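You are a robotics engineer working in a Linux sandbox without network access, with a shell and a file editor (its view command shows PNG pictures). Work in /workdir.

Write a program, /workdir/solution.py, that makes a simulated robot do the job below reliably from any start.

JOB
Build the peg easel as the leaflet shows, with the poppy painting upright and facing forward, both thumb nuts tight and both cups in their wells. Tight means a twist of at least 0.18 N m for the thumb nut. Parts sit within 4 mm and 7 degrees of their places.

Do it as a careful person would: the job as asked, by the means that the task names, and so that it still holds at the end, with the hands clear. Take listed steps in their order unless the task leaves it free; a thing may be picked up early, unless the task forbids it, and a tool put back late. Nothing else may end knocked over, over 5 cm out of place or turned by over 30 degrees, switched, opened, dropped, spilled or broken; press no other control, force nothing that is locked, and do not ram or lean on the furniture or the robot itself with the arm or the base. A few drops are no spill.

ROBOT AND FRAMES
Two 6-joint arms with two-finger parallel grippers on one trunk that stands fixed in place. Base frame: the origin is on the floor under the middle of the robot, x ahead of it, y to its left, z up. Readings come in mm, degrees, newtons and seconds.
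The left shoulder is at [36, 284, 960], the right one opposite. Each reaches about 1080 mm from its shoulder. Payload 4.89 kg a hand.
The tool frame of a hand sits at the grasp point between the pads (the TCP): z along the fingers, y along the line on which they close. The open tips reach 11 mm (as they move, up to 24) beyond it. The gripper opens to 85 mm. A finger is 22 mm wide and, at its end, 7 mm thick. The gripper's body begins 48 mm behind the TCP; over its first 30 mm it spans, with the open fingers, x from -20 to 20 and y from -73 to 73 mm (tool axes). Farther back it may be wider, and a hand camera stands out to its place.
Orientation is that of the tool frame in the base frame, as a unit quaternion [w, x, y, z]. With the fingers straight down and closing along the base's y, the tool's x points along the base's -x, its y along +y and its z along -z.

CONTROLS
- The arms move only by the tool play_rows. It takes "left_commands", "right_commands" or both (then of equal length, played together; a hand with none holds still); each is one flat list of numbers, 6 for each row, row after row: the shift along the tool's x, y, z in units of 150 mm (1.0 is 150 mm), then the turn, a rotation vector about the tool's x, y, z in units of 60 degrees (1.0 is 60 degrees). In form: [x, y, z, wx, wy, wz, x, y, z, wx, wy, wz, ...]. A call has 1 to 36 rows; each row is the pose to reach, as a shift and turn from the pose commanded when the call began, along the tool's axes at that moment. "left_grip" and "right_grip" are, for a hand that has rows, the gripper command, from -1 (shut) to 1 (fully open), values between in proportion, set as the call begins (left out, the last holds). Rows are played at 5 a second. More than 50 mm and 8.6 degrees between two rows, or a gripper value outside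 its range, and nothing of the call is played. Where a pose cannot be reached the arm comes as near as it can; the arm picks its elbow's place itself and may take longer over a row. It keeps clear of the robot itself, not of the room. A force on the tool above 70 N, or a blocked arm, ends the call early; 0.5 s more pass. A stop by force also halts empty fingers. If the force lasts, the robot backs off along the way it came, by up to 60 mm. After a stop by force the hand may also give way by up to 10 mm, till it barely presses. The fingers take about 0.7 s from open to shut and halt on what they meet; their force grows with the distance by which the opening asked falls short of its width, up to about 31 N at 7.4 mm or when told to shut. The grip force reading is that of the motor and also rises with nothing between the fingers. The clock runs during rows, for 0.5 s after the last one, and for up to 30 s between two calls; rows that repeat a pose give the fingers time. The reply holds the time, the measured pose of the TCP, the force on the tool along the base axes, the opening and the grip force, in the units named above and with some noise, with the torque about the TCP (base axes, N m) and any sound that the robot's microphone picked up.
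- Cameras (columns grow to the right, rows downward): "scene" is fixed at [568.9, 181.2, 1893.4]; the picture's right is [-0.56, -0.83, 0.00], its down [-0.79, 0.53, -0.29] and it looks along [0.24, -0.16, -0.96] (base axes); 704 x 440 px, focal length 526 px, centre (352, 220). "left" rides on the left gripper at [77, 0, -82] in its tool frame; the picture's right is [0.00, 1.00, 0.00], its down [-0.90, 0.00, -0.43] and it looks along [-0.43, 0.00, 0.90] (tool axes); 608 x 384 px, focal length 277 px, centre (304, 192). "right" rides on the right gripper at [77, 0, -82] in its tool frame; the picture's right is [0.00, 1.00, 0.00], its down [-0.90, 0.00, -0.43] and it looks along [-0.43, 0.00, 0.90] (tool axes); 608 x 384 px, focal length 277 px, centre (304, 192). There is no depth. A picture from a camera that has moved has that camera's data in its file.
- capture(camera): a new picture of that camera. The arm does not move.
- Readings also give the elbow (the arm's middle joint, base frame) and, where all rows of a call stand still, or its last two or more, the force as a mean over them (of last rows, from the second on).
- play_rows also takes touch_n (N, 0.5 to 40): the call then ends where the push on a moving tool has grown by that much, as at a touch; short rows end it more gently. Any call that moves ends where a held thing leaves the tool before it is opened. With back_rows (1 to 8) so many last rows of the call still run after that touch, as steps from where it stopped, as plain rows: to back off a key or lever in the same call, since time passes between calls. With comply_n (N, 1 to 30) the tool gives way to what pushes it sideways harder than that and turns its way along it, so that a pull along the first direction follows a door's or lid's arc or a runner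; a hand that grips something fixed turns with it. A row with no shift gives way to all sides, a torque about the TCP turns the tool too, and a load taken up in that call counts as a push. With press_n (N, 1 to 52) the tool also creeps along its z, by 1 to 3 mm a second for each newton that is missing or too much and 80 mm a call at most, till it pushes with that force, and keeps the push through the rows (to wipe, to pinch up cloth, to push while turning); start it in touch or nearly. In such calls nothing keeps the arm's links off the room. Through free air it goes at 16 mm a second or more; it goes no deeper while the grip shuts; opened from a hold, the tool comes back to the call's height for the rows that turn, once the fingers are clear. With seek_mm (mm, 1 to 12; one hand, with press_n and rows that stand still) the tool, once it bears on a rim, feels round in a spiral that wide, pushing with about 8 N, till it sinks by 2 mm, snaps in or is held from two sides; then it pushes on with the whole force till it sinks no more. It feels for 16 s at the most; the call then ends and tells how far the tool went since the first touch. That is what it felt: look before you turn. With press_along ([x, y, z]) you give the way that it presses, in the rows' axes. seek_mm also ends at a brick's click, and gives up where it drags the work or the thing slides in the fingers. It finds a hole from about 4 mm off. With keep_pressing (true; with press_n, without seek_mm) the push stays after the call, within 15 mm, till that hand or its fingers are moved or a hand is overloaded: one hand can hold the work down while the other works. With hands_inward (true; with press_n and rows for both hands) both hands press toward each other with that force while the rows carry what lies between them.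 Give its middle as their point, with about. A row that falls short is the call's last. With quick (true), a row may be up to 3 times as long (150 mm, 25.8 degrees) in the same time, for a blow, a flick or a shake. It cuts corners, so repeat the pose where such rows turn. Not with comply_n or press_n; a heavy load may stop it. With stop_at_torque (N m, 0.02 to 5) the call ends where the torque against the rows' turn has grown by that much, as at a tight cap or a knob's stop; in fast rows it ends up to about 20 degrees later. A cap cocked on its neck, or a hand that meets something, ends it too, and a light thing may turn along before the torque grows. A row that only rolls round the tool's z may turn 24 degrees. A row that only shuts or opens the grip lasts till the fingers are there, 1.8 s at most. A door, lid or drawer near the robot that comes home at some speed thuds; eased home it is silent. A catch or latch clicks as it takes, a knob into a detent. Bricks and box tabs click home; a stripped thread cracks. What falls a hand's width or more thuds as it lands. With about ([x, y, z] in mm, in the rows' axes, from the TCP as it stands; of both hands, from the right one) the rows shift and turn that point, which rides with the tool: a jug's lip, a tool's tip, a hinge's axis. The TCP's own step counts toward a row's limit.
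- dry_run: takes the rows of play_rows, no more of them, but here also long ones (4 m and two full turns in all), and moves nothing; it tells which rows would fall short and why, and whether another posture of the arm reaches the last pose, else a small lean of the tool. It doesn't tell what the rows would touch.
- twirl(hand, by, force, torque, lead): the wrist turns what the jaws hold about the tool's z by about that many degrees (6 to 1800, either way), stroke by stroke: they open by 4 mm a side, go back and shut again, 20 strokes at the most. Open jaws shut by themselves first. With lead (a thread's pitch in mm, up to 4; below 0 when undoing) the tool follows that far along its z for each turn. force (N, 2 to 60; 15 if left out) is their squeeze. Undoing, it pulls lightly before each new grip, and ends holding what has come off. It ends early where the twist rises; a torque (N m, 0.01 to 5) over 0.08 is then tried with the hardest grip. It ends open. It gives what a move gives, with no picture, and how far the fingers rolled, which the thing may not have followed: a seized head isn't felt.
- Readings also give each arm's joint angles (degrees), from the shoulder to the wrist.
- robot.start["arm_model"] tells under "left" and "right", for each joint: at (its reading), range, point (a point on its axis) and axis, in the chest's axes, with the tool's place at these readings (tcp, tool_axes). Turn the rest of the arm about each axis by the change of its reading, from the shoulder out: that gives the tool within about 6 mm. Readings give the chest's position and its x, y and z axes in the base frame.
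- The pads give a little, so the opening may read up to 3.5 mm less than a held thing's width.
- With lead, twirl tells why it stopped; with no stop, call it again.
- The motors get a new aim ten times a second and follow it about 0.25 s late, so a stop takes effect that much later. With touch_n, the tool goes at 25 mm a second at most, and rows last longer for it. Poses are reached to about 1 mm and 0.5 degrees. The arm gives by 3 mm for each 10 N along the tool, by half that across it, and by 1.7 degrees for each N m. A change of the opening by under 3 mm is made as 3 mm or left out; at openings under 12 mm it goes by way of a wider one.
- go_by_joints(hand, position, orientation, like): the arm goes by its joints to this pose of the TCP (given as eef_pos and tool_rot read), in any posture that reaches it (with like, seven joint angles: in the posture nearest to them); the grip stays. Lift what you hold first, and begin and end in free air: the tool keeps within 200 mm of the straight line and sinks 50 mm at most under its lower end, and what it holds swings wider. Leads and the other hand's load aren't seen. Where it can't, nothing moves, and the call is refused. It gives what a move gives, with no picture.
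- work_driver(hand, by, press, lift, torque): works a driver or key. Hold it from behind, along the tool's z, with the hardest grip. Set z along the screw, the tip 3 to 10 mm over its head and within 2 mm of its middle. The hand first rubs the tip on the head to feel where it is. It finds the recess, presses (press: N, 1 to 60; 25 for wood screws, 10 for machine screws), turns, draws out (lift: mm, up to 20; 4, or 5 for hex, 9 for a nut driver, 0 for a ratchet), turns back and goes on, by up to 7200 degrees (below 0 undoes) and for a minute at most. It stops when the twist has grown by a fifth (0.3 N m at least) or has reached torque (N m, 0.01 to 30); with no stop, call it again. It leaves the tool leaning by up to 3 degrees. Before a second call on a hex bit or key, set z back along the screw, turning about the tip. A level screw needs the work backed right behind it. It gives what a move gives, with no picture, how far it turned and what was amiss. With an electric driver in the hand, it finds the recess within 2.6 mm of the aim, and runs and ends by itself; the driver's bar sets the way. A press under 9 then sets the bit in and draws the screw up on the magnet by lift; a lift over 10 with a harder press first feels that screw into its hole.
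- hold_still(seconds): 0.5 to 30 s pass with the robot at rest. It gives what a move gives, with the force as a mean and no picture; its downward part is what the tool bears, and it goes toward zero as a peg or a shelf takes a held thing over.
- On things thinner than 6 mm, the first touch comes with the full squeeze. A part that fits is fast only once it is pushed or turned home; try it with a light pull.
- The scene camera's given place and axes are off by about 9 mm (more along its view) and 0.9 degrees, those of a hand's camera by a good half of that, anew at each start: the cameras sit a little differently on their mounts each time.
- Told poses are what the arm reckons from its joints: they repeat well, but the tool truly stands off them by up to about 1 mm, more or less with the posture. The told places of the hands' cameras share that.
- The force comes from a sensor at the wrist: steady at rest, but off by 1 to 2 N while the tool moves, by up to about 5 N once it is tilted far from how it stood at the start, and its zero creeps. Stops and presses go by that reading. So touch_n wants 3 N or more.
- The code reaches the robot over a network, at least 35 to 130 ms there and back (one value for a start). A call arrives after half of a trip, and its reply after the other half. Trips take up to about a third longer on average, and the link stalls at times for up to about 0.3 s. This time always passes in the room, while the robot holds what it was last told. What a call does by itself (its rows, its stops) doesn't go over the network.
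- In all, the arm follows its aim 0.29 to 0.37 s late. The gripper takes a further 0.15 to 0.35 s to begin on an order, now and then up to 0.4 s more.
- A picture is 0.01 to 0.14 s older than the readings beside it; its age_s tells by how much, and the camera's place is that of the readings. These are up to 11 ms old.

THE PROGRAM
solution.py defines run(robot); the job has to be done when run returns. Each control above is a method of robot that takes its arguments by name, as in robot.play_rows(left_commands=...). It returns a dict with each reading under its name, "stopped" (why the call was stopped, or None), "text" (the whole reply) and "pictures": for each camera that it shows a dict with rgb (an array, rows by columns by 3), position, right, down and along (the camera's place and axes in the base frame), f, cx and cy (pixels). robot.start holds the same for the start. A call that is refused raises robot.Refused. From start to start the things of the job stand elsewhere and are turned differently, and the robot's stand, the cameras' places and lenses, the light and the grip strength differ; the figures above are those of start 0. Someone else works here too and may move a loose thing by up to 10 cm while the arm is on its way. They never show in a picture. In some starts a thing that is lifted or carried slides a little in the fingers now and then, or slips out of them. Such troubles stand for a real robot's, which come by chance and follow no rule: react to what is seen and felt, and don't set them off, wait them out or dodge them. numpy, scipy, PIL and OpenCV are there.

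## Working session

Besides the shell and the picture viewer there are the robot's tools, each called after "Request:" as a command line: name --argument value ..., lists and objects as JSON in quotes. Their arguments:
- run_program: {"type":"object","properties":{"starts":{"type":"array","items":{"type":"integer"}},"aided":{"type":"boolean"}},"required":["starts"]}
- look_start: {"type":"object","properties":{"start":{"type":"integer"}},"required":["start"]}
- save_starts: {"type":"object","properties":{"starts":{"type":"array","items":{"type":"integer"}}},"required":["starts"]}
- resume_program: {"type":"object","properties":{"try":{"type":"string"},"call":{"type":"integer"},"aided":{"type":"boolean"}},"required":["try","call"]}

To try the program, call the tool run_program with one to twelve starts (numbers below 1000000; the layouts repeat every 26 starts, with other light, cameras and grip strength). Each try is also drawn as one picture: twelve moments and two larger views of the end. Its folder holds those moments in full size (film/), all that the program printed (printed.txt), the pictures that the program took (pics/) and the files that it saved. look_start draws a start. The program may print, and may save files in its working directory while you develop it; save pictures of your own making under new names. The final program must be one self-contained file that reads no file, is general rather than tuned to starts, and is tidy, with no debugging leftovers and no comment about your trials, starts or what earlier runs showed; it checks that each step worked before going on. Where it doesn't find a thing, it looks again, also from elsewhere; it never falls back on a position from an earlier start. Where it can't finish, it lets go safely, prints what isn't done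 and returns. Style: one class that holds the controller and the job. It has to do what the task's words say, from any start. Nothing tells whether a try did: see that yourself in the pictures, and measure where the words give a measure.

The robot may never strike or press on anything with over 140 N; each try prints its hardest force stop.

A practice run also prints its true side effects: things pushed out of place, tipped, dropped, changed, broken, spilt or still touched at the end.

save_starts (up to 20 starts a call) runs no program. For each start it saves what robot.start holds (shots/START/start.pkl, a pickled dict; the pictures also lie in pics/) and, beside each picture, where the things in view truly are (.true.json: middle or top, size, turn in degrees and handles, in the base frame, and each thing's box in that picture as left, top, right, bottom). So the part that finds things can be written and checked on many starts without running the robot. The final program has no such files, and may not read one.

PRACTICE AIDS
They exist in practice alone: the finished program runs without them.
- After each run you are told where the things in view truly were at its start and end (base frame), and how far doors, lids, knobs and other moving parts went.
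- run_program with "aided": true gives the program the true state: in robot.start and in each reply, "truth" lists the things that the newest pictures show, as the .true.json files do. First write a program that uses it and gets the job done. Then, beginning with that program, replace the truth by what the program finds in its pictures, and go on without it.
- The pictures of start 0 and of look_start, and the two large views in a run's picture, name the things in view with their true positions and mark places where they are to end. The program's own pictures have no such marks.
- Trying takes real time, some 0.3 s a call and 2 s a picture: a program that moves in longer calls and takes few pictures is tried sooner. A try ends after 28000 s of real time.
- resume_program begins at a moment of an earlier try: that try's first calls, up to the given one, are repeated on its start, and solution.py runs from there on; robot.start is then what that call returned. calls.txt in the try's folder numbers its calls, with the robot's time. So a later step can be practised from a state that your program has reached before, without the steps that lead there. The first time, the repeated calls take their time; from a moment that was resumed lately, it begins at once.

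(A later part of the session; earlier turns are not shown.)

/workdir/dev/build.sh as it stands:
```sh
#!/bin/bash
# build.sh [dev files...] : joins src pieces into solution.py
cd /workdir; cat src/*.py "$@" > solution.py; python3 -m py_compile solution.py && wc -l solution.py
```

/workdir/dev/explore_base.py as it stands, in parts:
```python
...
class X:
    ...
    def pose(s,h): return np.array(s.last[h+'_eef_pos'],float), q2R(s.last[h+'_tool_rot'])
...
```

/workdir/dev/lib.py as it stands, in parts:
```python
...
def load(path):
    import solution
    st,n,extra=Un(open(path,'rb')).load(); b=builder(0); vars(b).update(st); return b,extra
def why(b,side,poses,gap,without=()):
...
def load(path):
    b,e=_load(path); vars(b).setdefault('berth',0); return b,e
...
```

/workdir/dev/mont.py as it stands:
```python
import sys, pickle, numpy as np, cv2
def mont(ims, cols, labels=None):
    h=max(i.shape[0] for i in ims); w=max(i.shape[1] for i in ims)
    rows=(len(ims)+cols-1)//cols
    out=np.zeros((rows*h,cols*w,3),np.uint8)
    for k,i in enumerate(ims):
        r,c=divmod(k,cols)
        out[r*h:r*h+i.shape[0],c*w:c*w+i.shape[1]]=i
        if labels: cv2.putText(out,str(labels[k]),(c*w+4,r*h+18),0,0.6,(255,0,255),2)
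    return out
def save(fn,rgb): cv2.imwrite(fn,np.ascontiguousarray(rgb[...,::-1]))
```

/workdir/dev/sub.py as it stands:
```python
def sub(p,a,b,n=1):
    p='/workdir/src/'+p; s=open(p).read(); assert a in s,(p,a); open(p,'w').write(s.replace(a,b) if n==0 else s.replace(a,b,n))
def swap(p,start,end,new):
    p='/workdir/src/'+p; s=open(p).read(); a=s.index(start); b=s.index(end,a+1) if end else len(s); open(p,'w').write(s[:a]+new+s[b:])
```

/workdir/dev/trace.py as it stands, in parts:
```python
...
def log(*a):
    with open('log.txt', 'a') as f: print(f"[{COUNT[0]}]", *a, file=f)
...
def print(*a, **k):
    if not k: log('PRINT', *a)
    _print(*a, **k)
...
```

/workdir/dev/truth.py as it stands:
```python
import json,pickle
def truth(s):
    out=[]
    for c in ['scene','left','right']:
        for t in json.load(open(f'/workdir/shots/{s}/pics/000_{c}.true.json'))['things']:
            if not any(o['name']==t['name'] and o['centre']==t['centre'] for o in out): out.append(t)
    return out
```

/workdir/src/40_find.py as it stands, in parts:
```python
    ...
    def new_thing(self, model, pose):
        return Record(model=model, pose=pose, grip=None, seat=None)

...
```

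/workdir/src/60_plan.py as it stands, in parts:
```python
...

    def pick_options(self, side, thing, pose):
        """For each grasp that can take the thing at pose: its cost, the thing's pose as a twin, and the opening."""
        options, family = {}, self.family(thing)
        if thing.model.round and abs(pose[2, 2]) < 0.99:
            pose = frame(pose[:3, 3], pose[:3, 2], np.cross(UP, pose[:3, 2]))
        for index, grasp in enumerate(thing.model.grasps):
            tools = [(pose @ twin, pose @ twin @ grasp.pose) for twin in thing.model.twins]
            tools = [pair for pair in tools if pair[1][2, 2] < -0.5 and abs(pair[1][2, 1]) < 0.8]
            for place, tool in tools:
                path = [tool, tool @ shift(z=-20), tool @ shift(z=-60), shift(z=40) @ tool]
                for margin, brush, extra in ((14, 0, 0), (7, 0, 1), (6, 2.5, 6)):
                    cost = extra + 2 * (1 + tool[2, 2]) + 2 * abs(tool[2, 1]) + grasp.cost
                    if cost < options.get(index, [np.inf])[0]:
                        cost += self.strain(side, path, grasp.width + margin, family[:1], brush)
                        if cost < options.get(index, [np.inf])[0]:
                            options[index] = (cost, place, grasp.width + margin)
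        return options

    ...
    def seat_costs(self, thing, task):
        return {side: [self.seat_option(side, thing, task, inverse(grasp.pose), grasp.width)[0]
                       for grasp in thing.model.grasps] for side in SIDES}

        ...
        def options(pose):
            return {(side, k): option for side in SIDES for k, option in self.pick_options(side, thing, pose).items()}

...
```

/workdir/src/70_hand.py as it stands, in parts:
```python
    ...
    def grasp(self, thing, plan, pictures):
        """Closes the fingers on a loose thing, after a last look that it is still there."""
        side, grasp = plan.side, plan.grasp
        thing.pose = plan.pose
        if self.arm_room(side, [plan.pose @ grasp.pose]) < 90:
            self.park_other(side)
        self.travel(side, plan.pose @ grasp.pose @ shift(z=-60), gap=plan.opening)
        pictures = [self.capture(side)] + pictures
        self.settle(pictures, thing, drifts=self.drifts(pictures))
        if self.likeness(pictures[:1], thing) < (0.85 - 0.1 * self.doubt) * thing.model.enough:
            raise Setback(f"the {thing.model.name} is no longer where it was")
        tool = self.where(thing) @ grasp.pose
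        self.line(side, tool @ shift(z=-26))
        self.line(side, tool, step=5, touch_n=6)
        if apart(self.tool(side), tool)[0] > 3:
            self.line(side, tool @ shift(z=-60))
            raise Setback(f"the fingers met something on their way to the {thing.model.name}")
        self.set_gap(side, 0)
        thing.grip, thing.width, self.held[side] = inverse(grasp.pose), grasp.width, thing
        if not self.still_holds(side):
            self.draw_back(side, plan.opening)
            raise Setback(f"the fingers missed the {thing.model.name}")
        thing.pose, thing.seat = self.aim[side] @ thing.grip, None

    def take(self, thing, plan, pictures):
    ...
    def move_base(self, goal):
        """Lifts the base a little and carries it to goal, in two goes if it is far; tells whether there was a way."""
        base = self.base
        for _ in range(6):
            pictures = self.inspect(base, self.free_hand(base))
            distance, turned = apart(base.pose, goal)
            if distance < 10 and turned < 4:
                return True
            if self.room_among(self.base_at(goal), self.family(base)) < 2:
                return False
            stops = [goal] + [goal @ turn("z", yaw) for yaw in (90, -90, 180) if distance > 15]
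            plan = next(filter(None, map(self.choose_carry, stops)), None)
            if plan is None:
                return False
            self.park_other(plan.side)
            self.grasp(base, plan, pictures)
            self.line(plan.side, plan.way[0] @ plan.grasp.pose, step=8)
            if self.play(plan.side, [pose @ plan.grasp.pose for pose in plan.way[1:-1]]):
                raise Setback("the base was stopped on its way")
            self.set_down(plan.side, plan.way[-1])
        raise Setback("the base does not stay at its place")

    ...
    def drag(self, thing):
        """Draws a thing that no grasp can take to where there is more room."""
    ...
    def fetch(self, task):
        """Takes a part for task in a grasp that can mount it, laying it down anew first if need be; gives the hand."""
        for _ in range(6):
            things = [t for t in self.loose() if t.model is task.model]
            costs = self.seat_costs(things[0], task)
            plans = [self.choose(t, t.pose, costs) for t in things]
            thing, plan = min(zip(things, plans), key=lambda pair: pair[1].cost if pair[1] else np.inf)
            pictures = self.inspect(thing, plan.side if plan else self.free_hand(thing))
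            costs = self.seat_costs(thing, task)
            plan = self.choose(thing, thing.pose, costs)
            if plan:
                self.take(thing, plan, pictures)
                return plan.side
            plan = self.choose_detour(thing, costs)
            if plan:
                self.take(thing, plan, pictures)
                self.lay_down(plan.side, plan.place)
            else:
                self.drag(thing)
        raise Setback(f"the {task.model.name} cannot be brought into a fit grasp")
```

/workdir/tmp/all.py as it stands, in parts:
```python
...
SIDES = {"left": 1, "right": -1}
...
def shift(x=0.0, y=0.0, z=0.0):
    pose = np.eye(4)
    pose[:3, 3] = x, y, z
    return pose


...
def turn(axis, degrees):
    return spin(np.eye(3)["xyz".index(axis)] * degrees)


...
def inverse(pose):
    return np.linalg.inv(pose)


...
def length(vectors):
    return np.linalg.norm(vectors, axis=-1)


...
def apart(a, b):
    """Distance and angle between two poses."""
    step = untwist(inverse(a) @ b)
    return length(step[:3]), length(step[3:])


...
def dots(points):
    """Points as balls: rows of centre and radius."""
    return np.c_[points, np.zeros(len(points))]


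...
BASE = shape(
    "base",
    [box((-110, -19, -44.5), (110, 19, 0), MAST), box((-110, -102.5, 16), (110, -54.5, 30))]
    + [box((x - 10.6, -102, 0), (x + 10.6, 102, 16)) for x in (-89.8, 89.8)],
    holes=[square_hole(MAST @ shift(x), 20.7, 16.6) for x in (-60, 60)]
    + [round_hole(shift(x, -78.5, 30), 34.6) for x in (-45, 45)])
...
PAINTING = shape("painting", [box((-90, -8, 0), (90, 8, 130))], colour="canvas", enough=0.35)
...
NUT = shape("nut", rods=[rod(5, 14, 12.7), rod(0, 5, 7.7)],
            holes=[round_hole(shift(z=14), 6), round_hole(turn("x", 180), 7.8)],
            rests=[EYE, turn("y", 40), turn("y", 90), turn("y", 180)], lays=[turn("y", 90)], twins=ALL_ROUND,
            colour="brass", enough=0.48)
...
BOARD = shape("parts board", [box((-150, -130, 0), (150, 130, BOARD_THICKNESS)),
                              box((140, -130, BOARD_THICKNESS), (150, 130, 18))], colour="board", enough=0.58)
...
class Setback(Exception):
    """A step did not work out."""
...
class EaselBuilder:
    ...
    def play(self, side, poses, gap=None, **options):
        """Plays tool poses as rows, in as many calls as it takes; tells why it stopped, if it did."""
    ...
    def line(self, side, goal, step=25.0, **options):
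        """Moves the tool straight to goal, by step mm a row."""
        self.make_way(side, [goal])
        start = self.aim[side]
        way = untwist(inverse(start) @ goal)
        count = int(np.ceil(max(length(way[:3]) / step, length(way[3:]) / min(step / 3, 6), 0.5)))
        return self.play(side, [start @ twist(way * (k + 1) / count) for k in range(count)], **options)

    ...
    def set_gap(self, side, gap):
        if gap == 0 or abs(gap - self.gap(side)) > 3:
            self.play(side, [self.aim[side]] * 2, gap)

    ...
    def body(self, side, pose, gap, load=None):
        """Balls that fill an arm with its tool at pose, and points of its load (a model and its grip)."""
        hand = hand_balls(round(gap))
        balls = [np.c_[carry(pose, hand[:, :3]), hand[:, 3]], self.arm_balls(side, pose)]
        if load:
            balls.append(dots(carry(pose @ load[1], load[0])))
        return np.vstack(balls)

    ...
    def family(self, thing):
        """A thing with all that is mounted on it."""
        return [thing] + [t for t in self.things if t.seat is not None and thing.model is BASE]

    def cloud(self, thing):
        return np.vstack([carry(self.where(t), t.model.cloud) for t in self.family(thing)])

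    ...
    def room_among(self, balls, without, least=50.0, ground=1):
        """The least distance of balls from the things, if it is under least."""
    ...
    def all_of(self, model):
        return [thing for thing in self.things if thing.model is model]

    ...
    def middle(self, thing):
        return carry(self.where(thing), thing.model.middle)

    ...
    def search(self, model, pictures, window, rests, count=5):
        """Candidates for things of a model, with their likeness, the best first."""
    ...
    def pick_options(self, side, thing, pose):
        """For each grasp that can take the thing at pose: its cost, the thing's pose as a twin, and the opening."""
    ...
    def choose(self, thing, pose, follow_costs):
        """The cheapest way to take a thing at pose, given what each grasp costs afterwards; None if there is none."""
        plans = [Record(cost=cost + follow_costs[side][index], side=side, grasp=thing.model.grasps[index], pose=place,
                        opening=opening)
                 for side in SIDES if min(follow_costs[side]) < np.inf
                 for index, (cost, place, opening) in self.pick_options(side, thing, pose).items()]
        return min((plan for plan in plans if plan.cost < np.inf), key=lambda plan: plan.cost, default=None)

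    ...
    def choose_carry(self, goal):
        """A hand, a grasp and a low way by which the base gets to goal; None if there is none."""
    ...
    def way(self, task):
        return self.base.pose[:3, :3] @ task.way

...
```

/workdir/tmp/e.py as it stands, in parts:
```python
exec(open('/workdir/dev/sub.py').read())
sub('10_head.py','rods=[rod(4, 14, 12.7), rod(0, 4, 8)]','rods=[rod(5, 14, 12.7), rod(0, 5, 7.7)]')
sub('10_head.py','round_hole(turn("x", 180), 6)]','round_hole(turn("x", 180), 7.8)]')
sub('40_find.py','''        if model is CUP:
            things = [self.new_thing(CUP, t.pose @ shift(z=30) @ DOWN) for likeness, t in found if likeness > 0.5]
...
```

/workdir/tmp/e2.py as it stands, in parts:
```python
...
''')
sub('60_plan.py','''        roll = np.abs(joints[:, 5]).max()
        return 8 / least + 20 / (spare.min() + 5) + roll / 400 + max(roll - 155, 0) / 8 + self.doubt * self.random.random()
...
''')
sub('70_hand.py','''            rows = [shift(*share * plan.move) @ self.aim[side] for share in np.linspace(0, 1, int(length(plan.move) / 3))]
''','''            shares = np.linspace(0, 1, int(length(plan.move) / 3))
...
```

```bash
cd /workdir; cat > tmp/drops2.py <<'E'
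import re,glob,numpy as np
for d in sorted(glob.glob('runs/0[3-6]*_start*')):
    try: L=open(d+'/log.txt').read().split('\n')
    except: continue
    near=None; pos=None; base=None; inst=''
    for l in L:
        m=re.search(r'near=np.float64\((\d+)',l)
        if m: near=float(m.group(1))
        m=re.search(r'=== install (\w+)',l)
        if m: inst=m.group(1)
        m=re.search(r'inspect \w+ base \[([^\]]*)\] yaw (\S+)',l)
        if m: base=(np.array(m.group(1).split(),float),float(m.group(2)))
        m=re.search(r'pos \[([^\]]*)\].*stopped in row (\d+).*left the tool',l)
        if m: pos=np.array(m.group(1).split(),float); row=m.group(2)
        m=re.search(r'found (\w+) \[([^\]]*)\]',l)
        if pos is not None and (m or 'cannot be found' in l):
            def loc(p):
                if base is None: return ''
                a=np.radians(base[1]); q=p-base[0]; return np.round([q[0]*np.cos(a)+q[1]*np.sin(a),-q[0]*np.sin(a)+q[1]*np.cos(a)])
            if m:
                p=np.array(m.group(2).split(),float)
                print(d[5:],inst,'row',row,'h',round(pos[2]-740),'edge',near and round(pos[0]-near),'base',loc(pos),'-> moved',np.round(p-pos)[:2],'z',round(p[2]-740))
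            else: print(d[5:],inst,'row',row,'h',round(pos[2]-740),'edge',near and round(pos[0]-near),'base',loc(pos),'LOST')
            pos=None
E
python3 tmp/drops2.py
```

```text
035_start35 holder row 4 h 70 edge 226 base [-266. -117.] -> moved [ 1. 23.] z 17
035_start35 rail row 20 h 270 edge 124 base [162.  50.] -> moved [ 7. 15.] z 13
035_start36 holder row 6 h 150 edge 227 base [-197.  -93.] -> moved [ 13. -39.] z 16
035_start36 nut row 11 h 59 edge 174 base [414. -19.] -> moved [ 19. -26.] z 12
035_start36 cup row 4 h 84 edge 56 base [-270.   74.] -> moved [ 26. -35.] z 22
035_start38 nut row 6 h 292 edge 97 base [198.  72.] -> moved [  7. -35.] z 13
035_start41 holder row 4 h 69 edge 266 base [-245. -183.] -> moved [0. 2.] z 17
035_start41 nut row 17 h 222 edge 122 base [233.  87.] -> moved [ 4. 11.] z 12
035_start41 nut row 15 h 129 edge 112 base [232.  98.] -> moved [  4. -39.] z 14
035_start46 nut row 18 h 272 edge 133 base [247.   5.] -> moved [-19.  19.] z 13
036_start58  row 9 h 96 edge 180 base [-31.  75.] -> moved [-12.  14.] z 32
036_start58 rail row 12 h 274 edge 106 base [-1. 42.] -> moved [ 70. 330.] z 13
036_start66 upright row 4 h 74 edge 138 base [-259.   -2.] -> moved [61. -0.] z 13
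036_start66 upright row 7 h 160 edge 116 base [-188.  -24.] -> moved [77.  4.] z 12
040_start52 upright row 5 h 99 edge 167 base [-204.   28.] -> moved [44. 29.] z 18
040_start52 upright row 7 h 132 edge 187 base [-142.   49.] -> moved [47. 11.] z 16
040_start52 rail row 7 h 190 edge 195 base [198. -48.] -> moved [22. 30.] z 14
040_start52 rail row 8 h 201 edge 199 base [150. -54.] -> moved [13. 28.] z 14
041_start59 holder row 6 h 146 edge 227 base [-241.  -55.] -> moved [ 17. -30.] z 17
041_start59 nut row 12 h 271 edge 180 base [151. -64.] -> moved [71. 76.] z 12
041_start59 nut row 7 h 172 edge 240 base [ 151. -124.] -> moved [22. 31.] z 19
041_start59 nut row 5 h 318 edge 91 base [178.  22.] -> moved [-25. -59.] z 7
041_start63 nut row 12 h 202 edge 146 base [207.  15.] -> moved [-40.  22.] z 12
041_start67 peg row 13 h 122 edge 158 base [-366.   10.] -> moved [-41.  17.] z 14
041_start71 cup row 7 h 166 edge 119 base [210.  31.] -> moved [-53. -20.] z 21
054_start59 rail row 4 h 72 edge 239 base [ 259. -138.] -> moved [ 0. -1.] z 14
054_start59 nut row 4 h 63 edge 72 base [411.   9.] -> moved [  3. -31.] z 13
054_start65 peg row 8 h 57 edge 208 base [-91.  54.] -> moved [-33. -57.] z 30
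054_start65 holder row 9 h 206 edge 198 base [-191.  -26.] -> moved [ 16. -23.] z 17
054_start65 nut row 4 h 96 edge 247 base [ 355. -146.] -> moved [ 2. 27.] z 8
054_start70 upright row 8 h 180 edge 146 base [-185.   28.] -> moved [55. -4.] z 14
054_start70 rail row 6 h 176 edge 212 base [255. -40.] -> moved [18. 17.] z 14
061_start2007 peg row 5 h 120 edge 262 base [-382.  122.] -> moved [-70.  25.] z 14
062_start2011 holder row 4 h 70 edge 226 base [-266. -116.] -> moved [ 0. -1.] z 18
062_start2014 nut row 5 h 147 edge 80 base [360. 126.] -> moved [9. 5.] z 13
062_start2014 nut row 4 h 73 edge 142 base [-226.  -78.] -> moved [-7. 31.] z 12
062_start2014 nut row 13 h 255 edge 150 base [-61. -47.] -> moved [-19.  -2.] z 10
062_start2016  row 4 h 66 edge 52 base [-146.  152.] -> moved [  3. -16.] z 15
062_start2016 peg row 6 h 90 edge 149 base [-379.    3.] -> moved [-9. 12.] z 14
062_start2016 peg row 10 h 133 edge 129 base [-217.  -15.] -> moved [11. 15.] z 13
062_start2018 ledge row 4 h 71 edge 111 base [-190.  -36.] -> moved [100.   5.] z 21
062_start2018 ledge row 4 h 72 edge 110 base [-190.  -35.] -> moved [98.  5.] z 21
```

```bash
cd /workdir; export OMP_NUM_THREADS=1 OPENBLAS_NUM_THREADS=1; cat > tmp/a5.py <<'E'
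exec(open('/workdir/dev/lib.py').read())
b,_=load('runs/062_start2014/c0807_recover.pkl')
nut=[t for t in b.all_of(NUT) if t.seat is None]
thing=min(nut,key=lambda t:length(b.middle(t)-b.base.pose[:3,3]))
base,start=b.base,b.base.pose
for side in SIDES:
    o=b.pick_options(side,base,base.pose); print(side,{k:round(v[0],1) for k,v in o.items()})
for k,g in enumerate(BASE.grasps):
    tool=base.pose@g.pose
    print(k,g.pose[:3,2],g.pose[:3,0],[why(b,s,[tool,tool@shift(z=-60)],g.width+7,[base]) for s in SIDES]) if k>=10 else 0
t0=time.time()
for yaw in (180,90,-90,45,-45):
  for ahead, left in product(range(0, 121, 20), range(-40, 41, 20)):
    base.pose = goal = shift(ahead, left) @ start @ turn("z", yaw)
    r=b.room_among(dots(b.cloud(base)), b.family(base))
    p=r>2 and b.choose(thing, thing.pose, {side: [0] * len(thing.model.grasps) for side in SIDES})
    base.pose=start
    if p:
        c=b.choose_carry(goal); print(yaw,ahead,left,round(r,1),round(p.cost,1),c and (c.side,round(c.cost,1),c.way[0][2,3]),round(time.time()-t0))
E
python3 tmp/a5.py
```

```text
left {}
right {}
10 [ 0.  0. -1.] [-1.  0. -0.] ['reach [-99. -99.] [ 26.  87.   0.  87.  90. 102.]', (np.float64(-55.3), 'rail', 0, array([  49.,  115., -242.]), np.float64(68.0))]
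11 [ 0.  0. -1.] [1. 0. 0.] ['reach [-99. -99.] [ 26.  87.   0.  87.  90. -78.]', (np.float64(-55.3), 'rail', 0, array([ -49., -115., -242.]), np.float64(68.0))]
12 [-0.26  0.   -0.97] [-0.97  0.    0.26] ['reach [-99. -99.] [22. 87.  0. 89. 75. 99.]', 'reach [-99. -99.] [ 13.  86.   0.  79. 103. -62.]']
13 [-0.26  0.   -0.97] [ 0.97  0.   -0.26] ['reach [-99. -99.] [ 22.  87.   0.  89.  75. -81.]', 'reach [-99. -99.] [ 13.  86.   0.  79. 103. 118.]']
14 [ 0.26  0.   -0.97] [-0.97  0.   -0.26] ['reach [-99. -99.] [ 30.  87.   0.  82. 104. 106.]', (np.float64(-49.5), 'holder', 0, array([  34.,   94., -242.]), np.float64(70.0))]
15 [ 0.26  0.   -0.97] [0.97 0.   0.26] ['reach [-99. -99.] [ 30.  87.   0.  82. 104. -74.]', (np.float64(-49.5), 'holder', 0, array([ -34.,  -94., -242.]), np.float64(70.0))]
16 [-0.5   0.   -0.87] [-0.87  0.    0.5 ] ['reach [-99. -99.] [19. 89.  0. 92. 60. 96.]', 'reach [-99. -99.] [ 17.  87.   0.  70. 115. -56.]']
17 [-0.5   0.   -0.87] [ 0.87  0.   -0.5 ] ['reach [-99. -99.] [ 19.  89.   0.  92.  60. -84.]', 'reach [-99. -99.] [ 17.  87.   0.  70. 115. 124.]']
18 [ 0.5   0.   -0.87] [-0.87  0.   -0.5 ] ['reach [-99. -99.] [ 33.  88.   0.  77. 118. 112.]', (np.float64(-10.8), 'ledge', 0, array([  0.,  56., -76.]), np.float64(18.0))]
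19 [ 0.5   0.   -0.87] [0.87 0.   0.5 ] ['reach [-99. -99.] [ 33.  88.   0.  77. 118. -68.]', (np.float64(-10.8), 'ledge', 0, array([  0., -56., -76.]), np.float64(18.0))]
20 [-0.71  0.   -0.71] [-0.71  0.    0.71] ['reach [-99. -99.] [16. 91.  0. 93. 45. 93.]', 'reach [-99. -99.] [ 19.  88.   0.  59. 126. -47.]']
21 [-0.71  0.   -0.71] [ 0.71  0.   -0.71] ['reach [-99. -99.] [ 16.  91.   0.  93.  45. -87.]', 'reach [-99. -99.] [ 19.  88.   0.  59. 126. 133.]']
22 [ 0.71  0.   -0.71] [-0.71  0.   -0.71] ['reach [-99. -99.] [ 35.  89.   0.  69. 131. 119.]', (np.float64(-12.5), 'ledge', 0, array([  0.,  56., -76.]), np.float64(18.0))]
23 [ 0.71  0.   -0.71] [0.71 0.   0.71] ['reach [-99. -99.] [ 35.  89.   0.  69. 131. -61.]', (np.float64(-12.5), 'ledge', 0, array([ -0., -56., -76.]), np.float64(18.0))]
90 0 0 9.7 4.7 None 7
90 0 20 2.6 3.3 None 8
90 40 0 4.9 11.4 None 10
90 60 0 5.8 5.7 None 12
90 80 0 6.8 9.1 None 13
```

```bash
cd /workdir; cat > tmp/g1.py <<'E'
import re,glob,numpy as np,collections
C=collections.Counter(); S=collections.Counter()
for d in sorted(glob.glob('runs/0[4-6]*_start*')):
    try: L=open(d+'/log.txt').read().split('\n')
    except: continue
    if not any(' stock ' in l for l in L): continue
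    insp=None
    for i,l in enumerate(L):
        m=re.search(r'SETBACK in (\w+) : (.*)',l)
        if m: S[re.sub(r'left|right|row \d+','',m.group(2))[:70]]+=1
        m=re.search(r'inspect \w+ peg \[([^\]]*)\] yaw \S+ tilt (\S+)',l)
        if m: insp=(float(m.group(1).split()[2]),float(m.group(2)))
        m=re.search(r'grasp \w+ peg cost (\S+) open (\S+) tip .* z \[([^\]]*)\]',l)
        if m and insp and insp[0]>768 and insp[1]<10:
            tilt=round(np.degrees(np.arccos(-float(m.group(3).split()[2]))))
            nxt=' '.join(L[i+1:i+5]); C[(tilt,m.group(2),'missed' in nxt,'met some' in nxt)]+=1
print(sorted(C.items()))
for k,v in S.most_common(): print(v,k)
E
python3 tmp/g1.py
```

```text
[((20, '30', False, False), 3)]
21 the  arm was stopped: stopped in  ( hand): the held thing  the tool; t
8 the fingers met something on their way to the peg
6 the peg cannot be found
5 no grasp can take the nut
3 the up is no longer where it was
2 the peg is not on the easel
2 the painting cannot be made out
2 the holder is no longer where it was
2 the nut has  the fingers
2 the fingers missed the up
2 the holder has  the fingers
2 the ledge has  the fingers
1 the nut cannot be made out
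1 the rail has  the fingers
1 the base was stopped on its way
1 the rail is no longer where it was
1 the fingers missed the rail
1 the hands cannot reach the peg and the ledge at once
1 the painting has  the fingers
1 the peg is no longer where it was
```

```bash
cd /workdir; cp -r src tmp/src_bak8; cat > tmp/e1.py <<'E'
exec(open('/workdir/dev/sub.py').read())
sub('60_plan.py','''                        if cost < options.get(index, [np.inf])[0]:
                            options[index] = (cost, place, grasp.width + margin)
        return options
''','''                        if cost < options.get(index, [np.inf])[0] and self.can_shut(side, tool, grasp.width, thing):
                            options[index] = (cost, place, grasp.width + margin)
        return options
''')
sub('60_plan.py','''    def pick_options(self''','''    def can_shut(self, side, tool, width, thing):
        """Whether the fingers get to a thing of this width without taking another one that lies between them."""
        return self.room_among(self.body(side, tool, width), [thing] + self.all_of(BOARD)) > -0.5

    def pick_options(self''')
sub('70_hand.py','''        thing.pose = plan.pose
        if self.arm_room''','''        thing.pose, thing.tries = plan.pose, thing.tries + 1
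        if self.arm_room''')
sub('70_hand.py','''        if apart(self.tool(side), tool)[0] > 3:
            self.line(side, tool @ shift(z=-60))
            raise Setback(f"the fingers met something on their way to the {thing.model.name}")
        self.set_gap(side, 0)
        thing.grip, thing.width, self.held[side] = inverse(grasp.pose), grasp.width, thing
''','''        if apart(self.tool(side), tool)[0] > 4 + self.doubt:
            self.line(side, tool @ shift(z=-60))
            raise Setback(f"the fingers met something on their way to the {thing.model.name}")
        short = (inverse(self.aim[side]) @ tool)[2, 3]
        self.set_gap(side, 0)
        thing.grip, thing.width, self.held[side] = shift(z=short) @ inverse(grasp.pose), grasp.width, thing
''')
sub('70_hand.py','''        thing.pose, thing.seat = self.aim[side] @ thing.grip, None
''','''        thing.pose, thing.seat, thing.tries = self.aim[side] @ thing.grip, None, 0
''')
sub('70_hand.py','''            self.line(plan.side, plan.way[0] @ plan.grasp.pose, step=8)
            if self.play(plan.side, [pose @ plan.grasp.pose for pose in plan.way[1:-1]]):
''','''            self.line(plan.side, plan.way[0] @ inverse(base.grip), step=8)
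            if self.play(plan.side, [pose @ inverse(base.grip) for pose in plan.way[1:-1]]):
''')
sub('70_hand.py','''            costs = self.seat_costs(thing, task)
            plan = self.choose(thing, thing.pose, costs)
            if plan:
''','''            if thing.tries > 2:
                thing.tries = 0
                self.drag(thing)
                continue
            costs = self.seat_costs(thing, task)
            plan = self.choose(thing, thing.pose, costs)
            if plan:
''')
sub('70_hand.py','''        """Takes a part for task in a grasp that can mount it, laying it down anew first if need be; gives the hand."""
''','''        """Takes a part for task in a grasp that can mount it, and gives the hand.

        If need be the part is first laid down anew, or drawn to another place where grasps keep failing.
        """
''')
sub('40_find.py','grip=None, seat=None)','grip=None, seat=None, tries=0)')
E
python3 tmp/e1.py; awk 'length>120' src/*.py; grep -n "new_thing\|Record(model" src/*.py | head -20
```

```text
src/40_find.py:4:    def new_thing(self, model, pose):
src/40_find.py:5:        return Record(model=model, pose=pose, grip=None, seat=None, tries=0)
src/40_find.py:76:                if not self.crowded(self.new_thing(model, pose)):
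src/40_find.py:149:                rays = self.rays(pictures, self.new_thing(model, start))
src/40_find.py:236:        things = [self.new_thing(model, pose) for pose in poses]
src/50_look.py:33:            base, self.mount = self.new_thing(BASE, pose), {side: EYE for side in SIDES}
src/50_look.py:88:        self.things.append(self.new_thing(RACK, self.all_of(PAINTING)[0].pose))
src/80_job.py:11:        return Record(model=model, seat=seat, entry=entry, tight=tight or entry, play=play, hosts=hosts, way=way,
```

```bash
cd /workdir; cat > tmp/e2.py <<'E'
exec(open('/workdir/dev/sub.py').read())
sub('70_hand.py','            if thing.tries > 2:\n','            if thing.tries > 2 and thing.model is not PAINTING:\n')
E
python3 tmp/e2.py; cat >> dev/lib.py <<'E'
_load3=load
def load(path):
    b,e=_load3(path)
    for t in b.things: vars(t).setdefault('tries',0)
    return b,e
E
dev/build.sh dev/trace.py
```

```text
2613 solution.py
```

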